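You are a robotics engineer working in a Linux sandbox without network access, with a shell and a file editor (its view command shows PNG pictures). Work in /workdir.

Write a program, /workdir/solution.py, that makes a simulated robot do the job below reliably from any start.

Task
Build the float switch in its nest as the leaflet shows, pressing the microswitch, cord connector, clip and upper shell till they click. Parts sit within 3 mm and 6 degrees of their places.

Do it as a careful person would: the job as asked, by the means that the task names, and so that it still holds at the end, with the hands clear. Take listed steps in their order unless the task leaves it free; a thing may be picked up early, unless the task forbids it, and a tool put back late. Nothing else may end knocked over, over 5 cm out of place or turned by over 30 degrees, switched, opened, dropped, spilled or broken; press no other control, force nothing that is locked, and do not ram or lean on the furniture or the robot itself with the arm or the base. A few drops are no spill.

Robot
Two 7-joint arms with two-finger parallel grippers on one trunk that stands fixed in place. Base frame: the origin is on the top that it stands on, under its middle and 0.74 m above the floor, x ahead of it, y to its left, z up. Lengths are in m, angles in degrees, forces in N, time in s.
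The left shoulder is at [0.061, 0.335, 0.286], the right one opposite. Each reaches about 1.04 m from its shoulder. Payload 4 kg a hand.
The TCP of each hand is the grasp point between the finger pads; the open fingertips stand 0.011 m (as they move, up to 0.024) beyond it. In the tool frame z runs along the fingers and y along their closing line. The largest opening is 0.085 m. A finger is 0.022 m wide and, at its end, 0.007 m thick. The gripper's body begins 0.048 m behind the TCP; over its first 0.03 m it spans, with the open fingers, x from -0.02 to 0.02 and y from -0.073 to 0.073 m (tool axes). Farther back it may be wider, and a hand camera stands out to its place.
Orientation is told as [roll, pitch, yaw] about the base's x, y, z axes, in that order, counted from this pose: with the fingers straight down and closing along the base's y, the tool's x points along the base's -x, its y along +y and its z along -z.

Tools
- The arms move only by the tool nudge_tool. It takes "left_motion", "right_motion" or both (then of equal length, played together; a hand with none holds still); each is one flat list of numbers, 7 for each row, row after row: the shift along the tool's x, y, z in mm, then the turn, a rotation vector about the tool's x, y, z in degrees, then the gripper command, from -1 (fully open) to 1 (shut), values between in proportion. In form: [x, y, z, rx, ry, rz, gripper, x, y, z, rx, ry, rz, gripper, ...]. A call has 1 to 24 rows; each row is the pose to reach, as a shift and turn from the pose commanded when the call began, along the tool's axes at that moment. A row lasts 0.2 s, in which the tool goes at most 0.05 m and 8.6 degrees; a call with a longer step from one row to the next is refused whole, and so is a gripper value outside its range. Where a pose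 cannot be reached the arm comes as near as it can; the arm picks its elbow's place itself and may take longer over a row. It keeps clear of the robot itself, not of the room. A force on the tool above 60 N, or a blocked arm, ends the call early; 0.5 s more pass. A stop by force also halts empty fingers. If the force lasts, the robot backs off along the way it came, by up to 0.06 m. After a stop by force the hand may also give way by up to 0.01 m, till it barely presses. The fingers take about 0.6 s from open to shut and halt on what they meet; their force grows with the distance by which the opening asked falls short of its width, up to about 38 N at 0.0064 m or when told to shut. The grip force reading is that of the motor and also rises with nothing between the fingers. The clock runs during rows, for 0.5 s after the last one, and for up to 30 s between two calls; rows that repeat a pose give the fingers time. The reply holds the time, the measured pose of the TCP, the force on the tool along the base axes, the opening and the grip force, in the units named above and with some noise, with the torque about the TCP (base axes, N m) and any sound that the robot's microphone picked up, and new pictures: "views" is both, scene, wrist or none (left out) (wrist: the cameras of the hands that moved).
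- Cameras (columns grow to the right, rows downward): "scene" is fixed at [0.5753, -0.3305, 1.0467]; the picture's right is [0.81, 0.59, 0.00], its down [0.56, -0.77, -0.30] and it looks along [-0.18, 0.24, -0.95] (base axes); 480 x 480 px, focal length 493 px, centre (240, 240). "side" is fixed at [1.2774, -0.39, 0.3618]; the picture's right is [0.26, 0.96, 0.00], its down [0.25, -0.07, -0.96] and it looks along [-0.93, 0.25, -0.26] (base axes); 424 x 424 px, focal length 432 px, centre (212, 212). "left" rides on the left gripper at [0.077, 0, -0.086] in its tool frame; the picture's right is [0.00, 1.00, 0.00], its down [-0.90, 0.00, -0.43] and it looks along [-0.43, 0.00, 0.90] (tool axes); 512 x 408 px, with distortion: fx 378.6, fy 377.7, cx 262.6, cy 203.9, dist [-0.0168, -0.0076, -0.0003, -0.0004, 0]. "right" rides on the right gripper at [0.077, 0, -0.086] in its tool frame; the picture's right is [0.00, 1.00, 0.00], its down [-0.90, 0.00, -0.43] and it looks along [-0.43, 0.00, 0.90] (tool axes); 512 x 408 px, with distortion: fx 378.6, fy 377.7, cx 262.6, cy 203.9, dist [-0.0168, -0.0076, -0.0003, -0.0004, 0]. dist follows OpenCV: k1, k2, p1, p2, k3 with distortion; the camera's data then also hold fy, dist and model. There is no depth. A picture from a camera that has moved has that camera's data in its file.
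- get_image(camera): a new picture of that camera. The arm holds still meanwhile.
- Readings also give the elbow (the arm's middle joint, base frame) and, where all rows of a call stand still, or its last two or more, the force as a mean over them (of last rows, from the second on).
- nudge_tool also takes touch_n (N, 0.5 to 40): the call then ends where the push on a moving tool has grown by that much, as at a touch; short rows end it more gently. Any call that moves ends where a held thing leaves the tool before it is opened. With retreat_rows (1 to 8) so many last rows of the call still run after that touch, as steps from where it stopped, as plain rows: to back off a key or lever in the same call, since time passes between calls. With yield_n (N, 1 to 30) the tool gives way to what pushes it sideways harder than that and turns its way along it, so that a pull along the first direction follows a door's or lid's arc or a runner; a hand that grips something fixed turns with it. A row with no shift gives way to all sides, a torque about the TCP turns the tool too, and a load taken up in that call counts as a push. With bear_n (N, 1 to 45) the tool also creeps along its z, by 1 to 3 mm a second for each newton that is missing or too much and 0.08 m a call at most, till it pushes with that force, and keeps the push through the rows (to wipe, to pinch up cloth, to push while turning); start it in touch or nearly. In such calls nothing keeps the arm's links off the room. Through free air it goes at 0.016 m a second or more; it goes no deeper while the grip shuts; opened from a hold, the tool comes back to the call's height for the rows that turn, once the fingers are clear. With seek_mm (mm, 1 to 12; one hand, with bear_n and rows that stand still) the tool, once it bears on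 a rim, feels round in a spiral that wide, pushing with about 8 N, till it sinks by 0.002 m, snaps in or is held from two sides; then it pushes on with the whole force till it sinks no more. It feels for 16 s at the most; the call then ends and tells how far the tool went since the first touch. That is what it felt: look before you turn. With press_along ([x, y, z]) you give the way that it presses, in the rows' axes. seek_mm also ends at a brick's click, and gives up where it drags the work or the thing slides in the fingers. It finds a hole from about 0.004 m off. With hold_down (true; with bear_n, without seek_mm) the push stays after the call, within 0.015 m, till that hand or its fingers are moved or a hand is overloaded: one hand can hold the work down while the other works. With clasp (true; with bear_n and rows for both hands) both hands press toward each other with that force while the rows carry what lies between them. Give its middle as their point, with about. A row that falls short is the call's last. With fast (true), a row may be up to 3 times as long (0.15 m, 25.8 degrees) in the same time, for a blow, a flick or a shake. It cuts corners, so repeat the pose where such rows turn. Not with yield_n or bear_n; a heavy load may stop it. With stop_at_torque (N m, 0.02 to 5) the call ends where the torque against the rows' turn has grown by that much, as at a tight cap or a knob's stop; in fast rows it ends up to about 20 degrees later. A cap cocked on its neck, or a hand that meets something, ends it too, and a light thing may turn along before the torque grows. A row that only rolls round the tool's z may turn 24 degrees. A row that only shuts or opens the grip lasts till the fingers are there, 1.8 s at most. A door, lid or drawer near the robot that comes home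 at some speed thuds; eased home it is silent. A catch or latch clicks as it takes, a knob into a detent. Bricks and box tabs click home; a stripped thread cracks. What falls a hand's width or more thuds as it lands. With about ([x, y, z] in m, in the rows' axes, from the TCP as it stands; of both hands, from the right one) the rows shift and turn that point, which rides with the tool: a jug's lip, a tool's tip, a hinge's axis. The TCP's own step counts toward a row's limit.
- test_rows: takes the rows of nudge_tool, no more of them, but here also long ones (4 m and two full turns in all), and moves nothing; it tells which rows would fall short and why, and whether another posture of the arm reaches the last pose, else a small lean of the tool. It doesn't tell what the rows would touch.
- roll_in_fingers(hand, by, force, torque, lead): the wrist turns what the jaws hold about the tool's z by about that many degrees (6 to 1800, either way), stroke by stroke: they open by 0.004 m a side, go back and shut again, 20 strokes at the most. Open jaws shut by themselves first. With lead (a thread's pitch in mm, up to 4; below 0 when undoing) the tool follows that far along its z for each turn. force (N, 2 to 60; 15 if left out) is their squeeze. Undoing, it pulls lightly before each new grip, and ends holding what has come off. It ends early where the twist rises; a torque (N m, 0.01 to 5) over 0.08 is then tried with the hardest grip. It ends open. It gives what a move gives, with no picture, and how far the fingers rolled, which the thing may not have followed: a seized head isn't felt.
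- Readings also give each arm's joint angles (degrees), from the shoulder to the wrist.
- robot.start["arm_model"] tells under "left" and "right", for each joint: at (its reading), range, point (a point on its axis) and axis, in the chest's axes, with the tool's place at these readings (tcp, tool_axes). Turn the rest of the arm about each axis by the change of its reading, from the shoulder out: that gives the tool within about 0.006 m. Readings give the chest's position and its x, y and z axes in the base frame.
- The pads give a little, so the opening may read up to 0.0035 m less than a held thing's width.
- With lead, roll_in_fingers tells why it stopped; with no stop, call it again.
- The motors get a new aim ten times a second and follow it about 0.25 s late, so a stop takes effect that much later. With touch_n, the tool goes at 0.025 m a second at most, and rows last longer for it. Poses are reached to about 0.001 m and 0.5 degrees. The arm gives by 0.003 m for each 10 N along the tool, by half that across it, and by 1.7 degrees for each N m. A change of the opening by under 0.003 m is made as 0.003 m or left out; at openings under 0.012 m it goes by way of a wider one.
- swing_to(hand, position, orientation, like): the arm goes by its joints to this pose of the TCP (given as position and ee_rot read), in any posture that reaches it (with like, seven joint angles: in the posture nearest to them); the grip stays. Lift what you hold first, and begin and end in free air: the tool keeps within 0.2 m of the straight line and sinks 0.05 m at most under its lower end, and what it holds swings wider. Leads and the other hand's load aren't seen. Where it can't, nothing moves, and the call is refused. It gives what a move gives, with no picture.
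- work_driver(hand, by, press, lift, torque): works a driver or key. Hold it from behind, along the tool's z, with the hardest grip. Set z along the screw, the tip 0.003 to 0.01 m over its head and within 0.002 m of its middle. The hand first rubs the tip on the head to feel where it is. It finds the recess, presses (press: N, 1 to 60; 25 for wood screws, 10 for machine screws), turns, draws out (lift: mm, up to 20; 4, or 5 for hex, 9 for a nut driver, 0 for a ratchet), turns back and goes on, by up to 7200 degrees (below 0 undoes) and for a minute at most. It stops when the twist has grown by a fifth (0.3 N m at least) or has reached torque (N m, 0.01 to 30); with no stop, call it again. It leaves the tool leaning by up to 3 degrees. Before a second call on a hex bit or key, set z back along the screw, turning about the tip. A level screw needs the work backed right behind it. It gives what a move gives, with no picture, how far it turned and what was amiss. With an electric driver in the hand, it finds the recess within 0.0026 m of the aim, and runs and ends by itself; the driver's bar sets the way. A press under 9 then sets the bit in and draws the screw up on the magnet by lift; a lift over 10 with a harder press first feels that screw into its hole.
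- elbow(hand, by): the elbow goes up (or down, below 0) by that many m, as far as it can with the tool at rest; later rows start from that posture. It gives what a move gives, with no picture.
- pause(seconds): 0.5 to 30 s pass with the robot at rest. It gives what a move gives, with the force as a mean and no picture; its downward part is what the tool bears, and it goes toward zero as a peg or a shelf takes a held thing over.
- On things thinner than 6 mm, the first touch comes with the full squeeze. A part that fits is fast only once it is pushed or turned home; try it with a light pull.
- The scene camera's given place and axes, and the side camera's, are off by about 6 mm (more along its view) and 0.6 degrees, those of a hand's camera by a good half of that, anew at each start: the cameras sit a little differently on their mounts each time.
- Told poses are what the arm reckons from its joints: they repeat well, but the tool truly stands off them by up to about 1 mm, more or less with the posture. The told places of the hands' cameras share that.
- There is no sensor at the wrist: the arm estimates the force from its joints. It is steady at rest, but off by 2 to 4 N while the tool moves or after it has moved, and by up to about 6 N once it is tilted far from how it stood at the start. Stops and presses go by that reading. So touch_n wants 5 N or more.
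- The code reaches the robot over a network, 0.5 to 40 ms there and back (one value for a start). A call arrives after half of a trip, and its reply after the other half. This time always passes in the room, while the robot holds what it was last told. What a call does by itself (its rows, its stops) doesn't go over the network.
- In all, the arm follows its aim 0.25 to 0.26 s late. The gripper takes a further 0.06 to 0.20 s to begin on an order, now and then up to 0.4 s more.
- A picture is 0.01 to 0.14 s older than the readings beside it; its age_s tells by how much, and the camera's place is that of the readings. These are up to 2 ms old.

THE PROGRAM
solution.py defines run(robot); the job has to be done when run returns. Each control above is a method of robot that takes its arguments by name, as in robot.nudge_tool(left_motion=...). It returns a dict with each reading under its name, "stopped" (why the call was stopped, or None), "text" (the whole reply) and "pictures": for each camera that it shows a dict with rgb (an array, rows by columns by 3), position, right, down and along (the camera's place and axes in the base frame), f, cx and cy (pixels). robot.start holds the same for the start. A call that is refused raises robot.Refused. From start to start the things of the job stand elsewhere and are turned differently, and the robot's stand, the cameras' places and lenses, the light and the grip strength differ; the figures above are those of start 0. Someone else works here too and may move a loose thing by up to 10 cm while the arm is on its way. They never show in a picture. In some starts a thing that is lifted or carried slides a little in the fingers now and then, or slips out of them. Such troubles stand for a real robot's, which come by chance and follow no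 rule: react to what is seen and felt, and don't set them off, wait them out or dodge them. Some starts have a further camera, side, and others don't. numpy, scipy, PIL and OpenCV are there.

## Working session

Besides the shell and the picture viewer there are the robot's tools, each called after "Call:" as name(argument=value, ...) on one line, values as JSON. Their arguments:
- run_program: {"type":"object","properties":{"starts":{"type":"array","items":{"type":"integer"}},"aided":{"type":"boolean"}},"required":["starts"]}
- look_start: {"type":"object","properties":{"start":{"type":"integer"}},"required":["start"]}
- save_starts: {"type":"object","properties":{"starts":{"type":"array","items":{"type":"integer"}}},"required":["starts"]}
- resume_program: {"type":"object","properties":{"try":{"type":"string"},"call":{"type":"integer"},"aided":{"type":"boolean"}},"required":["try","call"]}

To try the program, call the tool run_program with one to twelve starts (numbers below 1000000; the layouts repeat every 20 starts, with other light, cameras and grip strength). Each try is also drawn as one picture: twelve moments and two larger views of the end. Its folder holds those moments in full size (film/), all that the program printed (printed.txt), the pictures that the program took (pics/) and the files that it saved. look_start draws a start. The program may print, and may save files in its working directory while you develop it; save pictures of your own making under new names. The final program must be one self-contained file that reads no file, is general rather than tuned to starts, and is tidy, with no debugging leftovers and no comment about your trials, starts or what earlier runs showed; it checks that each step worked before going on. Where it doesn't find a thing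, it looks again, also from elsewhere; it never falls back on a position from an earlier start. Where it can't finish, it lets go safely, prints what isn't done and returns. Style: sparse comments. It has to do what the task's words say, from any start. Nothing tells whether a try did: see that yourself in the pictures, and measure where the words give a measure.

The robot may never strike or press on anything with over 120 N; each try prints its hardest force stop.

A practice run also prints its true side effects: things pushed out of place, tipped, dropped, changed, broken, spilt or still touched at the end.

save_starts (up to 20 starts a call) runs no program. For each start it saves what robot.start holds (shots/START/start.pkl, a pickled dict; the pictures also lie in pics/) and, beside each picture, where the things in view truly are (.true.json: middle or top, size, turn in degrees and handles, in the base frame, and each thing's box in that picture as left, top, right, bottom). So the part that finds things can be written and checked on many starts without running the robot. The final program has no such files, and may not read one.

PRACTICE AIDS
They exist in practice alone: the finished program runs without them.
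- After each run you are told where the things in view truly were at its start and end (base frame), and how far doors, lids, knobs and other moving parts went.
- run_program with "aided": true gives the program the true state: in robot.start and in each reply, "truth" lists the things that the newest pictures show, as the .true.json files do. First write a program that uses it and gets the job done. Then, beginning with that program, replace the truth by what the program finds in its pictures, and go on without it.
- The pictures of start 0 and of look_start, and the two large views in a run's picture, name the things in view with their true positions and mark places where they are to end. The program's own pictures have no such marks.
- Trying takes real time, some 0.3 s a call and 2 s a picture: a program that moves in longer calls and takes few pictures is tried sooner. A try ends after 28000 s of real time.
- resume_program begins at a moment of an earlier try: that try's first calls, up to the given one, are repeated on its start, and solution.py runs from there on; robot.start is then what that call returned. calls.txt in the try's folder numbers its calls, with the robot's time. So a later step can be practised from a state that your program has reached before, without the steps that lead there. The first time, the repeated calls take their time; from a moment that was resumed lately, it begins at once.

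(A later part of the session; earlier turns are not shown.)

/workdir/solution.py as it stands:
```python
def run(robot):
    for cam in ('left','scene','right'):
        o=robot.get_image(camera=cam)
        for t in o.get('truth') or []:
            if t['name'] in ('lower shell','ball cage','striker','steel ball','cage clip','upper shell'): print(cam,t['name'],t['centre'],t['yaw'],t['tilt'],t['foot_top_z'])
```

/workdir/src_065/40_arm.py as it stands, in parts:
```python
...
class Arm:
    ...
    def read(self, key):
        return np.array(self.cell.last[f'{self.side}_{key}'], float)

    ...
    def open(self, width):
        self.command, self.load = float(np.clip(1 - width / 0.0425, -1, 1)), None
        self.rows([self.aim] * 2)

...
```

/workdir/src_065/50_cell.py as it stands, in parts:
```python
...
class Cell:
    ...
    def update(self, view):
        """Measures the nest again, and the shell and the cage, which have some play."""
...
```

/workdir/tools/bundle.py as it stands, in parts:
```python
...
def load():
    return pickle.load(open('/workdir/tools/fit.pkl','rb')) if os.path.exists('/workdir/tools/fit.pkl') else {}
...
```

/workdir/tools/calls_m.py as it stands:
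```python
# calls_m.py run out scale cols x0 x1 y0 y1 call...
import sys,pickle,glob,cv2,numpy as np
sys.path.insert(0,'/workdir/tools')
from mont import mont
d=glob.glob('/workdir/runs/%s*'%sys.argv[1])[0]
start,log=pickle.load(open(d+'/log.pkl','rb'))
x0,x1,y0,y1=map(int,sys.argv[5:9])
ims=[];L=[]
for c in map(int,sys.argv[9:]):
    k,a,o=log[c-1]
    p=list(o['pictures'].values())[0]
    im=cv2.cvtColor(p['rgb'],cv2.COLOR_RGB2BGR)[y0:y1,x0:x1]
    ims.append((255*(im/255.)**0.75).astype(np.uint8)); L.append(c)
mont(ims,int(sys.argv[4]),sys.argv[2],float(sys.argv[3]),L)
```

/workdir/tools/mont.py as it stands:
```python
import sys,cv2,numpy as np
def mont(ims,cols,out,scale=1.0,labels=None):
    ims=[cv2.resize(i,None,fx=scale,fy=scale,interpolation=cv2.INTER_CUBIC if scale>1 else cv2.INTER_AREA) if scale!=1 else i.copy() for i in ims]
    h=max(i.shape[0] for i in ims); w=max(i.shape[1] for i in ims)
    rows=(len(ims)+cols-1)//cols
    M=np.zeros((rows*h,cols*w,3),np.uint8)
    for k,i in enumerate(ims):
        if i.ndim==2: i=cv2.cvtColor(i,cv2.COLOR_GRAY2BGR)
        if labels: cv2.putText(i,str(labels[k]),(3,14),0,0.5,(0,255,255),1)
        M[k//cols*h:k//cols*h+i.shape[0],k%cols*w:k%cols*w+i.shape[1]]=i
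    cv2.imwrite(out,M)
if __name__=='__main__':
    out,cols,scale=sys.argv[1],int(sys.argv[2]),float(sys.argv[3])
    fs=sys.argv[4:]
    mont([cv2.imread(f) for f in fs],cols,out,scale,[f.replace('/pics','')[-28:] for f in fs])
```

View /workdir/view/a.png

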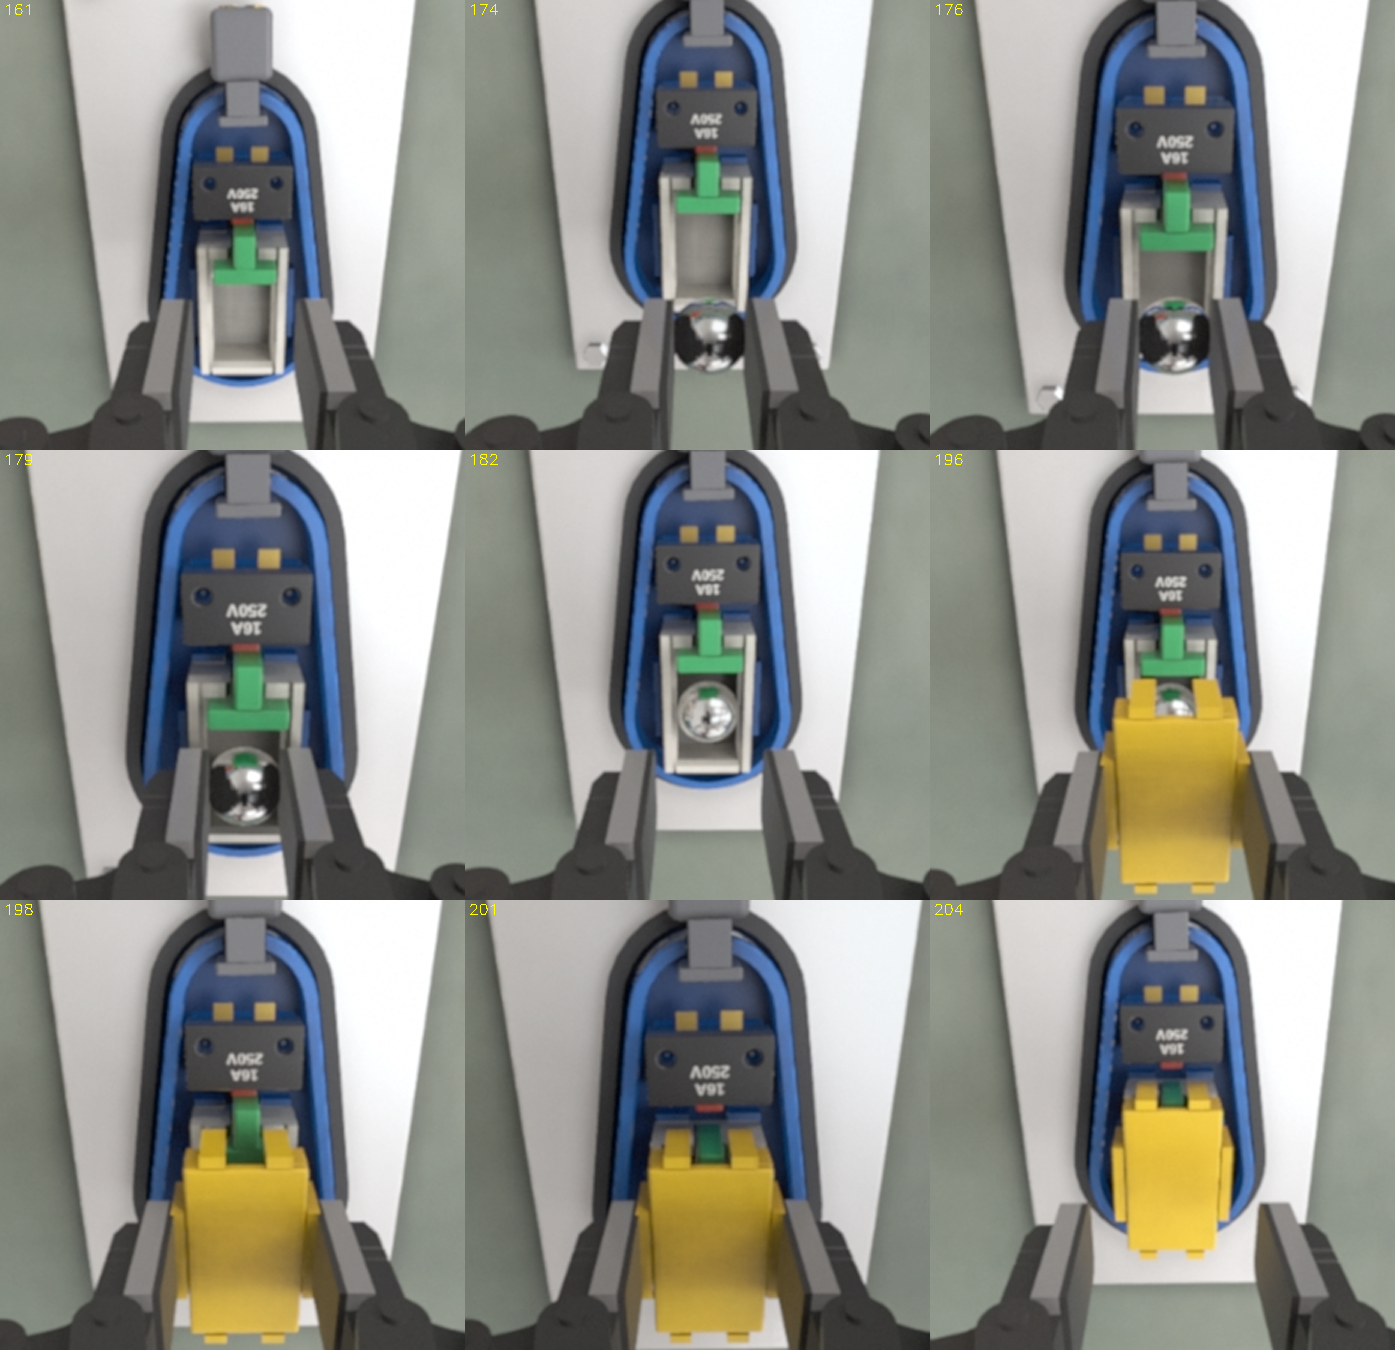

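```bash
cd /workdir; python3 - <<'E'
import pickle,numpy as np
np.set_printoptions(precision=2,suppress=True,linewidth=160)
s,log=pickle.load(open('runs/070_start183/log.pkl','rb'))
for c in range(198,204):
    k,a,o=log[c-1]
    print(c,k,{kk:(np.array(v).reshape(-1,7)[[0,-1]],len(v)//7) if 'motion' in kk else v for kk,v in a.items()},o.get('left_position'),o.get('left_ee_rot'),o.get('left_contact_force'))
E
ls shots | head -3; python3 -c "
import json,glob
f=sorted(glob.glob('/workdir/shots/0/*.true.json')+glob.glob('/workdir/shots/0/pics/*.true.json'));print(f); print(open(f[0]).read()[:2500])"
```

```text
198 get_image {'camera': 'left'} None None None
199 nudge_tool {'left_motion': (array([[-0.35, -0.06,  0.06,  0.  , -0.  ,  0.22,  1.  ],
       [-0.35, -0.06,  0.06,  0.  , -0.  ,  0.22,  1.  ]]), 2), 'touch_n': 9} [0.4865, -0.0499, 0.0668] [0.1, -0.4, 179.5] [-0.6, 0.1, 1.2]
200 nudge_tool {'left_motion': (array([[ 0.  , -0.  ,  0.98,  0.  ,  0.  ,  0.  ,  1.  ],
       [ 0.05, -0.02, 11.8 ,  0.  ,  0.  ,  0.  ,  1.  ]]), 13), 'touch_n': 7} [0.486, -0.0496, 0.055] [0.1, -0.4, 179.5] [-0.9, 0.8, 1.6]
201 get_image {'camera': 'left'} None None None
202 nudge_tool {'left_motion': (array([[-0.  ,  0.  ,  0.  ,  0.  ,  0.  ,  0.  ,  0.06],
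       [-0.  ,  0.  ,  0.  ,  0.  ,  0.  ,  0.  ,  0.06]]), 2)} [0.486, -0.0496, 0.0552] [0.1, -0.4, 179.5] [-1.0, 1.0, 1.7]
203 nudge_tool {'left_motion': (array([[ -0.08,   0.03, -17.5 ,   0.  ,   0.  ,   0.  ,   0.06],
       [ -0.15,   0.06, -35.  ,   0.  ,   0.  ,   0.  ,   0.06]]), 3)} [0.4861, -0.0494, 0.09] [0.1, -0.4, 179.5] [-0.9, -1.2, -2.3]
0
1
10
['/workdir/shots/0/pics/000_left.true.json', '/workdir/shots/0/pics/000_right.true.json', '/workdir/shots/0/pics/000_scene.true.json', '/workdir/shots/0/pics/000_side.true.json']
{"time_s": 0.0, "things": [{"name": "lower shell", "centre": [0.15, 0.067, 0.009], "size": [0.102, 0.052, 0.017], "yaw": -81.0, "tilt": 0, "foot_top_z": [0.0, 0.017]}, {"name": "ball cage", "centre": [0.26, -0.038, 0.008], "size": [0.046, 0.027, 0.016], "yaw": 13.0, "tilt": 0, "foot_top_z": [0.0, 0.016]}, {"name": "striker", "centre": [0.405, -0.215, 0.01], "size": [0.016, 0.019, 0.02], "yaw": -114.0, "tilt": 0, "foot_top_z": [0.0, 0.02]}, {"name": "steel ball", "centre": [0.501, -0.2, 0.01], "size": [0.019, 0.019, 0.019], "yaw": -26.0, "tilt": 0, "foot_top_z": [0.0, 0.019]}, {"name": "microswitch", "centre": [0.28, -0.171, 0.005], "size": [0.019, 0.028, 0.01], "yaw": 154.0, "tilt": 0, "foot_top_z": [0.0, 0.011]}, {"name": "cord connector", "centre": [0.424, 0.046, 0.008], "size": [0.03, 0.016, 0.016], "yaw": -91.0, "tilt": 0, "foot_top_z": [0.0, 0.016], "box": [190, 76, 223, 95]}, {"name": "cage clip", "centre": [0.721, -0.03, 0.008], "size": [0.052, 0.033, 0.016], "yaw": 28.0, "tilt": 0, "foot_top_z": [0.0, 0.016], "box": [143, 297, 181, 337]}, {"name": "upper shell", "centre": [0.514, -0.35, 0.014], "size": [0.106, 0.057, 0.028], "yaw": -64.0, "tilt": 0, "foot_top_z": [0.0, 0.029]}, {"name": "leaflet", "centre": [0.433, 0.254, 0.133], "size":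 [0.42, 0.193, 0.265], "yaw": -5.0, "tilt": 0, "foot_top_z": [0.0, 0.265], "box": [294, -10, 527, 379]}]}
```

View /workdir/start0/pics/000_scene.png

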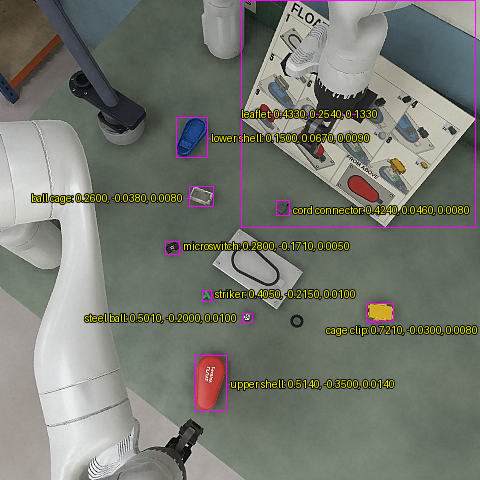

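```bash
cd /workdir; cat > tools/x_kick.py <<'E'
import numpy as np
SIDE='left'
class X:
    """Moves in the tool's axes (mm), from where the commanded pose was at the resume."""
    def __init__(s,robot,grip=1): s.r=robot; s.at=np.zeros(3); s.grip=grip; s.st={}
    def go(s,p,pace=1.0,**k):
        p=np.array(p,float); n=max(1,int(np.ceil(np.linalg.norm(p-s.at)/pace)))
        pts=list(np.linspace(s.at,p,n+1)[1:])+[p]
        for i in range(0,len(pts),24):
            rows=[float(x) for q in pts[i:i+24] for x in (*(q-s.at),0,0,0,s.grip)]
            s.o=s.r.nudge_tool(**{SIDE+'_motion':rows},**k); s.at=pts[i:i+24][-1]
    def tell(s,tag):
        o=s.r.get_image(camera=SIDE); s.st.update({t['name']:t for t in o.get('truth') or []})
        c=lambda n: np.array(s.st[n]['centre'])*1000
        print(tag,s.at.round(1),'F',s.o[SIDE+'_contact_force'],*['%s %.0f/%.0f/%.0f'%(n[-5:],*c(n)) for n in ('lower shell','ball cage','striker','steel ball','cage clip')],flush=True)
        return c('striker')[0]
E
cat tools/x_kick.py > solution.py; cat >> solution.py <<'E'
def run(robot):
    x=X(robot)
    for z in (6,7,8,8.5,9,9.5,10,10.5,11,11.8):
        x.go((0,0,z)); x.tell('down')
E
```

```text
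(no output)
```

Call:
resume_program(try="070_start183", call=199, aided=true)

```text
start 183: the program ran to its end; ended at 307 s after 20 calls; force stops 0; side effects: fs clip is still touched; picture: runs/074_start183/film.png
truly, at the start (base frame, m): lower shell middle [0.366, -0.175, 0.009], turned -130.0 degrees; ball cage middle [0.321, -0.013, 0.008], turned -74.0 degrees; striker middle [0.319, 0.103, 0.01], turned -34.0 degrees; steel ball middle [0.739, 0.13, 0.01], turned -36.0 degrees; microswitch middle [0.38, -0.06, 0.005], turned 35.0 degrees; cord connector middle [0.524, -0.183, 0.008], turned 55.0 degrees; cage clip middle [0.537, 0.112, 0.008], turned 80.0 degrees; upper shell middle [0.639, 0.064, 0.014], turned 91.0 degrees; leaflet middle [0.592, 0.299, 0.133], turned -4.0 degrees
truly, at the end (base frame, m): lower shell middle [0.502, -0.051, 0.017], turned 0.0 degrees; ball cage middle [0.484, -0.05, 0.02], turned 0.0 degrees; striker middle [0.504, -0.05, 0.025], turned 2.0 degrees; steel ball middle [0.481, -0.05, 0.025], turned -37.0 degrees; microswitch middle [0.524, -0.051, 0.023], turned 0.0 degrees; cord connector middle [0.56, -0.051, 0.022], turned 1.0 degrees; cage clip middle [0.485, -0.05, 0.034], turned -1.0 degrees; upper shell middle [0.639, 0.064, 0.014], turned 91.0 degrees; leaflet middle [0.592, 0.299, 0.133], turned -4.0 degrees
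down [0. 0. 6.] F [-0.7, -0.3, 1.3] shell 502/-51/17  cage 485/-51/20 riker 507/-51/25  ball 482/-51/25  clip 485/-50/39
down [0. 0. 7.] F [-0.3, -0.2, 1.1] shell 502/-51/17  cage 485/-51/20 riker 507/-51/25  ball 482/-51/25  clip 485/-50/38
down [0. 0. 8.] F [-1.5, 0.6, -0.1] shell 502/-51/17  cage 485/-51/20 riker 507/-51/25  ball 482/-51/25  clip 485/-50/37
down [0.  0.  8.5] F [-1.5, 0.6, 0.1] shell 502/-51/17  cage 485/-51/20 riker 507/-51/25  ball 482/-51/25  clip 485/-50/37
down [0. 0. 9.] F [-1.9, 0.9, 0.3] shell 502/-51/17  cage 485/-51/20 riker 507/-51/25  ball 482/-51/25  clip 485/-50/36
down [0.  0.  9.5] F [-1.9, 0.7, 0.1] shell 502/-51/17  cage 485/-51/20 riker 507/-51/25  ball 482/-51/25  clip 485/-50/36
down [ 0.  0. 10.] F [-0.6, -0.9, 0.8] shell 502/-51/17  cage 484/-50/20 riker 504/-50/25  ball 481/-50/25  clip 485/-50/35
down [ 0.   0.  10.5] F [-0.5, -0.9, 0.8] shell 502/-51/17  cage 484/-50/20 riker 504/-50/25  ball 481/-50/25  clip 485/-50/35
down [ 0.  0. 11.] F [-2.1, -0.9, 3.4] shell 502/-51/17  cage 484/-50/20 riker 504/-50/25  ball 481/-50/25  clip 485/-50/34
down [ 0.   0.  11.8] F [-2.2, -0.9, 3.5] shell 502/-51/17  cage 484/-50/20 riker 504/-50/25  ball 481/-50/25  clip 485/-50/34
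```

```bash
cd /workdir; sed -n '279,345p' runs/070_start172/calls.txt | grep get_image | tr '\n' ';'; python3 tools/calls_m.py 070_start172 view/a.png 1.5 3 110 420 30 330 $(sed -n '290,335p' runs/070_start172/calls.txt | grep get_image | cut -d' ' -f1 | grep -E '^(29[3-9]|30[0-9]|32[2-9]|33[0-5])$' | head -9)
```

```text
279 444.8 s get_image;281 446.9 s get_image;285 459.2 s get_image;287 462.2 s get_image;290 465.9 s get_image;292 467.3 s get_image;294 470.1 s get_image;296 472.9 s get_image;299 477.7 s get_image;302 481.0 s get_image;313 496.6 s get_image;316 499.8 s get_image;318 502.6 s get_image;321 507.8 s get_image;323 509.4 s get_image;325 521.1 s get_image;327 524.0 s get_image;329 525.8 s get_image;332 530.8 s get_image;334 532.3 s get_image;336 534.0 s get_image;339 539.0 s get_image;341 540.5 s get_image;343 542.2 s get_image;
```

View /workdir/view/a.png

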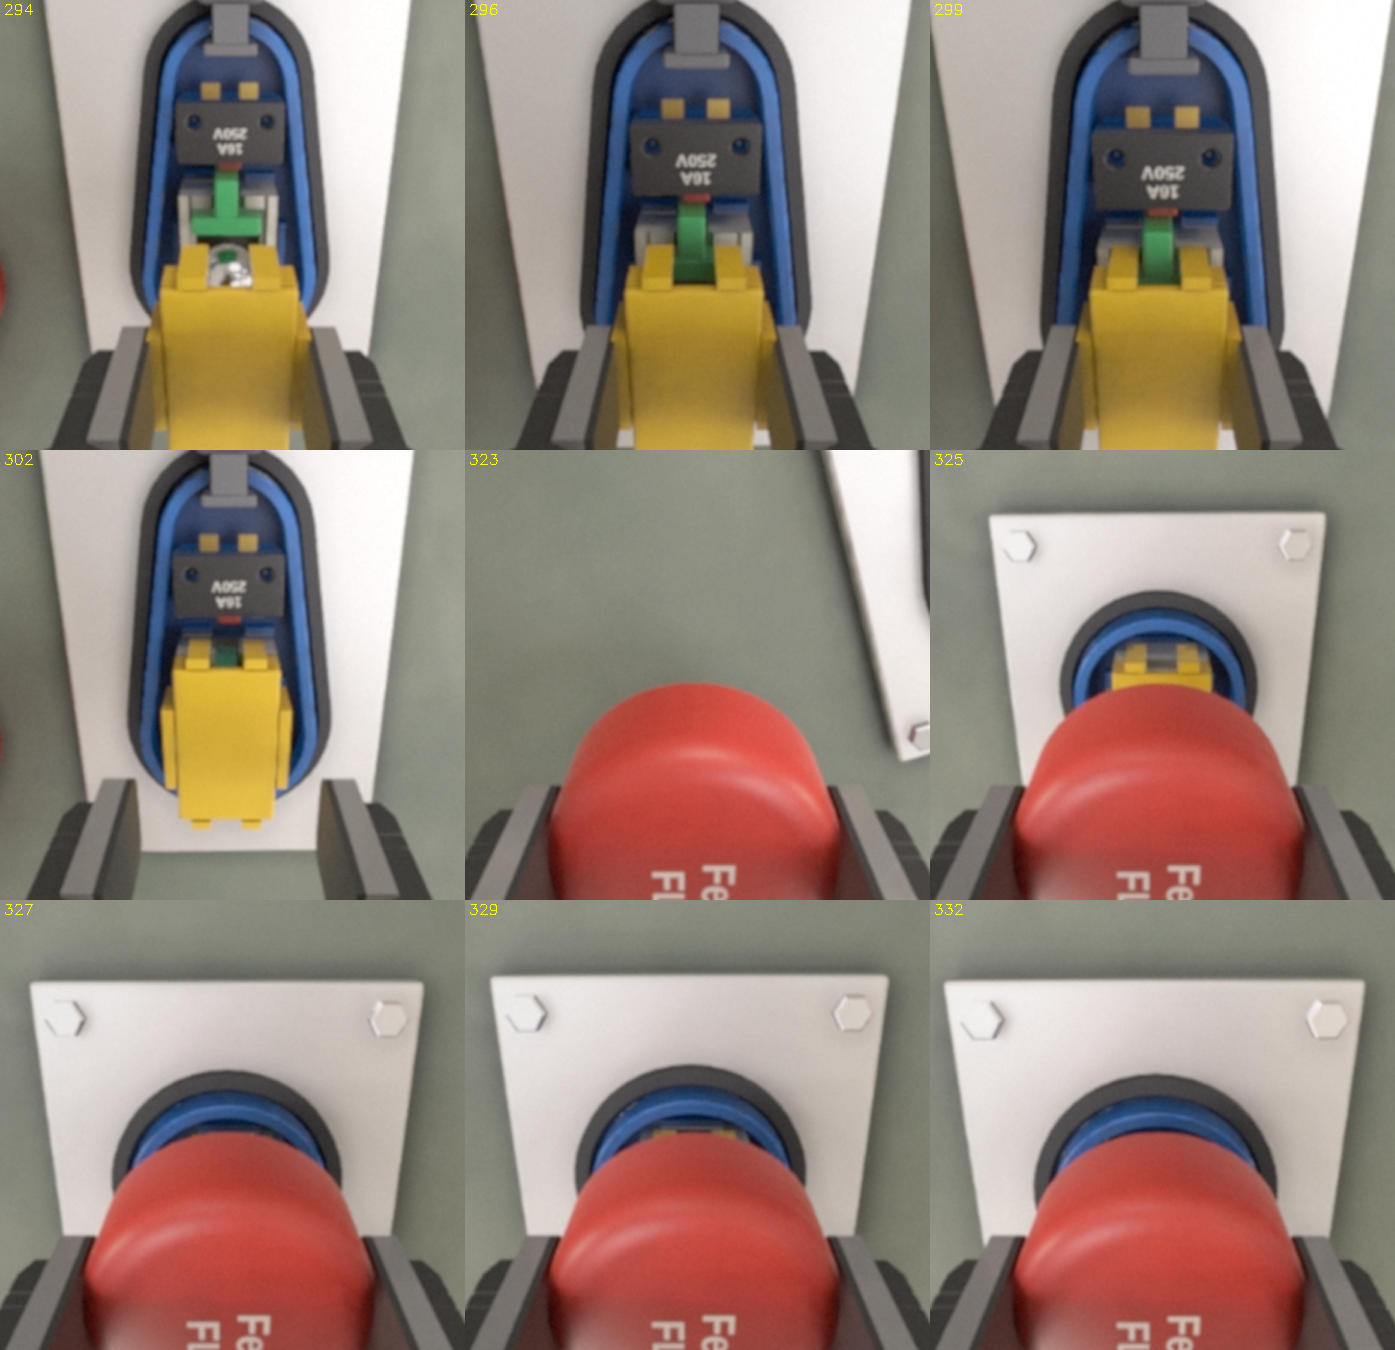

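```bash
cd /workdir; cat tools/x_kick.py > solution.py; cat >> solution.py <<'E'
def run(robot):
    x=X(robot)
    def grip(g):
        x.grip=g; x.go(x.at)
    def tell(tag):
        x.tell(tag); t=x.st['cage clip']; print('      clip tilt',t['tilt'],t['foot_top_z'],t['yaw'])
    x.go((0,0,8.3)); grip(0.06); tell('dropped')
    base=np.array([0,0,8.3])
    for dx,dy in ((0.5,0),(-0.5,0),(0,0.5),(0,-0.5),(1,0),(-1,0),(0,1),(0,-1),(-0.7,0.7),(0.7,-0.7),(1.4,0),(-1.4,0)):
        x.go(base); grip(1); x.go(base+[0,0,-6]); x.go(base+[dx,dy,-6]); x.go(base+[dx,dy,-3.3]); x.tell('held')
        grip(0.06); tell('dropped %s %s'%(dx,dy))
E
```

```text
(no output)
```

Call:
resume_program(try="070_start183", call=199, aided=true)

```text
start 183: the program crashed; ended at 300 s after 3 calls; force stops 0; side effects: none; picture: runs/075_start183/film.png
truly, at the start (base frame, m): lower shell middle [0.366, -0.175, 0.009], turned -130.0 degrees; ball cage middle [0.321, -0.013, 0.008], turned -74.0 degrees; striker middle [0.319, 0.103, 0.01], turned -34.0 degrees; steel ball middle [0.739, 0.13, 0.01], turned -36.0 degrees; microswitch middle [0.38, -0.06, 0.005], turned 35.0 degrees; cord connector middle [0.524, -0.183, 0.008], turned 55.0 degrees; cage clip middle [0.537, 0.112, 0.008], turned 80.0 degrees; upper shell middle [0.639, 0.064, 0.014], turned 91.0 degrees; leaflet middle [0.592, 0.299, 0.133], turned -4.0 degrees
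truly, at the end (base frame, m): lower shell middle [0.502, -0.051, 0.017], turned 0.0 degrees; ball cage middle [0.485, -0.051, 0.02], turned 0.0 degrees; striker middle [0.507, -0.051, 0.025], turned 0.0 degrees; microswitch middle [0.524, -0.051, 0.023], turned 0.0 degrees; cord connector middle [0.56, -0.051, 0.022], turned 1.0 degrees; cage clip middle [0.485, -0.05, 0.033], turned -1.0 degrees; upper shell middle [0.639, 0.064, 0.014], turned 91.0 degrees; leaflet middle [0.592, 0.299, 0.133], turned -4.0 degrees
Traceback (most recent call last):
  File "solution.py", line 23, in run
    x.go((0,0,8.3)); grip(0.06); tell('dropped')
                                 ~~~~^^^^^^^^^^^
  File "solution.py", line 22, in tell
    x.tell(tag); t=x.st['cage clip']; print('      clip tilt',t['tilt'],t['foot_top_z'],t['yaw'])
    ~~~~~~^^^^^
  File "solution.py", line 15, in tell
    print(tag,s.at.round(1),'F',s.o[SIDE+'_contact_force'],*['%s %.0f/%.0f/%.0f'%(n[-5:],*c(n)) for n in ('lower shell','ball cage','striker','steel ball','cage clip')],flush=True)
                                                                                          ~^^^
  File "solution.py", line 14, in <lambda>
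    c=lambda n: np.array(s.st[n]['centre'])*1000
                         ~~~~^^^
KeyError: 'steel ball'
```

```bash
cd /workdir; sed -i "s/c=lambda n: np.array(s.st\[n\]\['centre'\])\*1000/c=lambda n: np.array(s.st[n]['centre'] if n in s.st else [0,0,0])*1000/" tools/x_kick.py solution.py
```

```text
(no output)
```

Call:
resume_program(try="070_start183", call=199, aided=true)

```text
start 183: the program ran to its end; ended at 398 s after 99 calls; force stops 0; side effects: none; picture: runs/076_start183/film.png
truly, at the start (base frame, m): lower shell middle [0.366, -0.175, 0.009], turned -130.0 degrees; ball cage middle [0.321, -0.013, 0.008], turned -74.0 degrees; striker middle [0.319, 0.103, 0.01], turned -34.0 degrees; steel ball middle [0.739, 0.13, 0.01], turned -36.0 degrees; microswitch middle [0.38, -0.06, 0.005], turned 35.0 degrees; cord connector middle [0.524, -0.183, 0.008], turned 55.0 degrees; cage clip middle [0.537, 0.112, 0.008], turned 80.0 degrees; upper shell middle [0.639, 0.064, 0.014], turned 91.0 degrees; leaflet middle [0.592, 0.299, 0.133], turned -4.0 degrees
truly, at the end (base frame, m): lower shell middle [0.502, -0.05, 0.017], turned 0.0 degrees; ball cage middle [0.485, -0.05, 0.02], turned 0.0 degrees; striker middle [0.501, -0.05, 0.025], turned 2.0 degrees; microswitch middle [0.525, -0.05, 0.023], turned 0.0 degrees; cord connector middle [0.56, -0.05, 0.022], turned 1.0 degrees; cage clip middle [0.485, -0.05, 0.033], turned 0.0 degrees; upper shell middle [0.639, 0.064, 0.014], turned 91.0 degrees; leaflet middle [0.592, 0.299, 0.133], turned -4.0 degrees
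 cage 485/-50/20 riker 498/-50/25  ball 0/0/0  clip 485/-50/36
dropped 0 -0.5 [ 0.  -0.5  5. ] F [-0.4, 0.4, 0.2] shell 502/-50/17  cage 485/-50/20 riker 498/-50/25  ball 0/0/0  clip 485/-50/33
      clip tilt 0 [0.025, 0.041] -1.0
held [1. 0. 5.] F [-2.1, 2.0, 1.5] shell 502/-50/17  cage 485/-50/20 riker 499/-51/25  ball 0/0/0  clip 487/-51/38
dropped 1 0 [1. 0. 5.] F [0.0, -0.8, 0.8] shell 502/-50/17  cage 485/-51/20 riker 500/-51/25  ball 0/0/0  clip 485/-51/33
      clip tilt 0 [0.025, 0.041] 0.0
held [-1.  0.  5.] F [-0.9, 0.8, 1.9] shell 502/-50/17  cage 485/-50/20 riker 501/-51/25  ball 0/0/0  clip 484/-51/38
dropped -1 0 [-1.  0.  5.] F [0.5, 0.0, 0.6] shell 502/-50/17  cage 485/-50/20 riker 501/-50/25  ball 0/0/0  clip 485/-50/33
      clip tilt 0 [0.025, 0.041] 0.0
held [0. 1. 5.] F [-1.7, 1.5, 2.7] shell 502/-50/17  cage 485/-50/20 riker 502/-51/25  ball 0/0/0  clip 486/-51/38
dropped 0 1 [0. 1. 5.] F [-1.8, -1.1, -0.9] shell 502/-50/17  cage 485/-50/20 riker 502/-50/25  ball 0/0/0  clip 485/-50/33
      clip tilt 0 [0.025, 0.041] 0.0
held [ 0. -1.  5.] F [-0.1, 0.5, 0.3] shell 502/-50/17  cage 485/-50/20 riker 502/-50/25  ball 0/0/0  clip 485/-50/37
dropped 0 -1 [ 0. -1.  5.] F [-0.2, 0.3, 0.3] shell 502/-50/17  cage 485/-50/20 riker 502/-50/25  ball 0/0/0  clip 485/-50/33
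      clip tilt 0 [0.025, 0.041] -1.0
held [-0.7  0.7  5. ] F [-2.6, 0.7, 2.2] shell 502/-50/17  cage 485/-50/20 riker 502/-51/25  ball 0/0/0  clip 485/-52/38
dropped -0.7 0.7 [-0.7  0.7  5. ] F [-0.8, -0.7, 1.5] shell 502/-50/17  cage 485/-50/20 riker 502/-50/25  ball 0/0/0  clip 482/-53/36
      clip tilt 12 [0.023, 0.049] 2.0
held [ 0.7 -0.7  5. ] F [-0.6, 0.9, 0.3] shell 502/-50/17  cage 485/-49/20 riker 503/-50/25  ball 0/0/0  clip 482/-49/39
dropped 0.7 -0.7 [ 0.7 -0.7  5. ] F [-0.5, 1.0, 0.4] shell 502/-50/17  cage 485/-49/20 riker 503/-50/25  ball 0/0/0  clip 482/-50/34
      clip tilt 3 [0.025, 0.044] -1.0
held [1.4 0.  5. ] F [0.7, -0.8, 1.5] shell 502/-50/17  cage 485/-50/20 riker 503/-51/25  ball 0/0/0  clip 483/-51/37
dropped 1.4 0 [1.4 0.  5. ] F [0.6, -0.8, 1.7] shell 503/-50/17  cage 486/-49/20 riker 504/-49/25  ball 0/0/0  clip 486/-50/33
      clip tilt 0 [0.025, 0.041] 0.0
held [-1.4  0.   5. ] F [-0.7, 0.7, 0.7] shell 503/-50/17  cage 485/-50/20 riker 503/-51/25  ball 0/0/0  clip 483/-50/37
dropped -1.4 0 [-1.4  0.   5. ] F [-0.7, 0.6, 0.7] shell 502/-50/17  cage 485/-50/20 riker 501/-50/25  ball 0/0/0  clip 485/-50/33
      clip tilt 0 [0.025, 0.041] 0.0
```

```bash
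cd /workdir; cut -c1-170 runs/076_start183/printed.txt | head -16
```

```text
dropped [0.  0.  8.3] F [-1.2, 0.2, 0.6] shell 502/-51/17  cage 485/-51/20 riker 507/-51/25  ball 0/0/0  clip 485/-50/33
      clip tilt 0 [0.025, 0.041] -1.0
held [0.5 0.  5. ] F [-2.7, -1.8, 1.7] shell 502/-51/17  cage 485/-50/20 riker 507/-51/25  ball 0/0/0  clip 486/-51/37
dropped 0.5 0 [0.5 0.  5. ] F [-2.6, -1.8, 1.7] shell 502/-51/17  cage 485/-50/20 riker 507/-51/25  ball 0/0/0  clip 485/-50/33
      clip tilt 0 [0.025, 0.041] -1.0
held [-0.5  0.   5. ] F [-2.1, 0.8, 0.9] shell 502/-51/17  cage 485/-50/20 riker 506/-51/25  ball 0/0/0  clip 484/-51/36
dropped -0.5 0 [-0.5  0.   5. ] F [-1.9, 0.9, 1.0] shell 502/-51/17  cage 485/-50/20 riker 506/-51/25  ball 0/0/0  clip 486/-50/33
      clip tilt 0 [0.025, 0.041] -1.0
held [0.  0.5 5. ] F [-2.2, 1.5, 1.7] shell 502/-51/17  cage 485/-50/20 riker 507/-50/25  ball 0/0/0  clip 486/-51/38
dropped 0 0.5 [0.  0.5 5. ] F [-0.5, 0.9, 0.3] shell 502/-50/17  cage 485/-51/20 riker 498/-50/25  ball 0/0/0  clip 485/-51/33
      clip tilt 0 [0.025, 0.041] 0.0
held [ 0.  -0.5  5. ] F [-0.6, 0.3, 0.1] shell 502/-50/17  cage 485/-50/20 riker 498/-50/25  ball 0/0/0  clip 485/-50/36
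dropped 0 -0.5 [ 0.  -0.5  5. ] F [-0.4, 0.4, 0.2] shell 502/-50/17  cage 485/-50/20 riker 498/-50/25  ball 0/0/0  clip 485/-50/33
      clip tilt 0 [0.025, 0.041] -1.0
held [1. 0. 5.] F [-2.1, 2.0, 1.5] shell 502/-50/17  cage 485/-50/20 riker 499/-51/25  ball 0/0/0  clip 487/-51/38
dropped 1 0 [1. 0. 5.] F [0.0, -0.8, 0.8] shell 502/-50/17  cage 485/-51/20 riker 500/-51/25  ball 0/0/0  clip 485/-51/33
```

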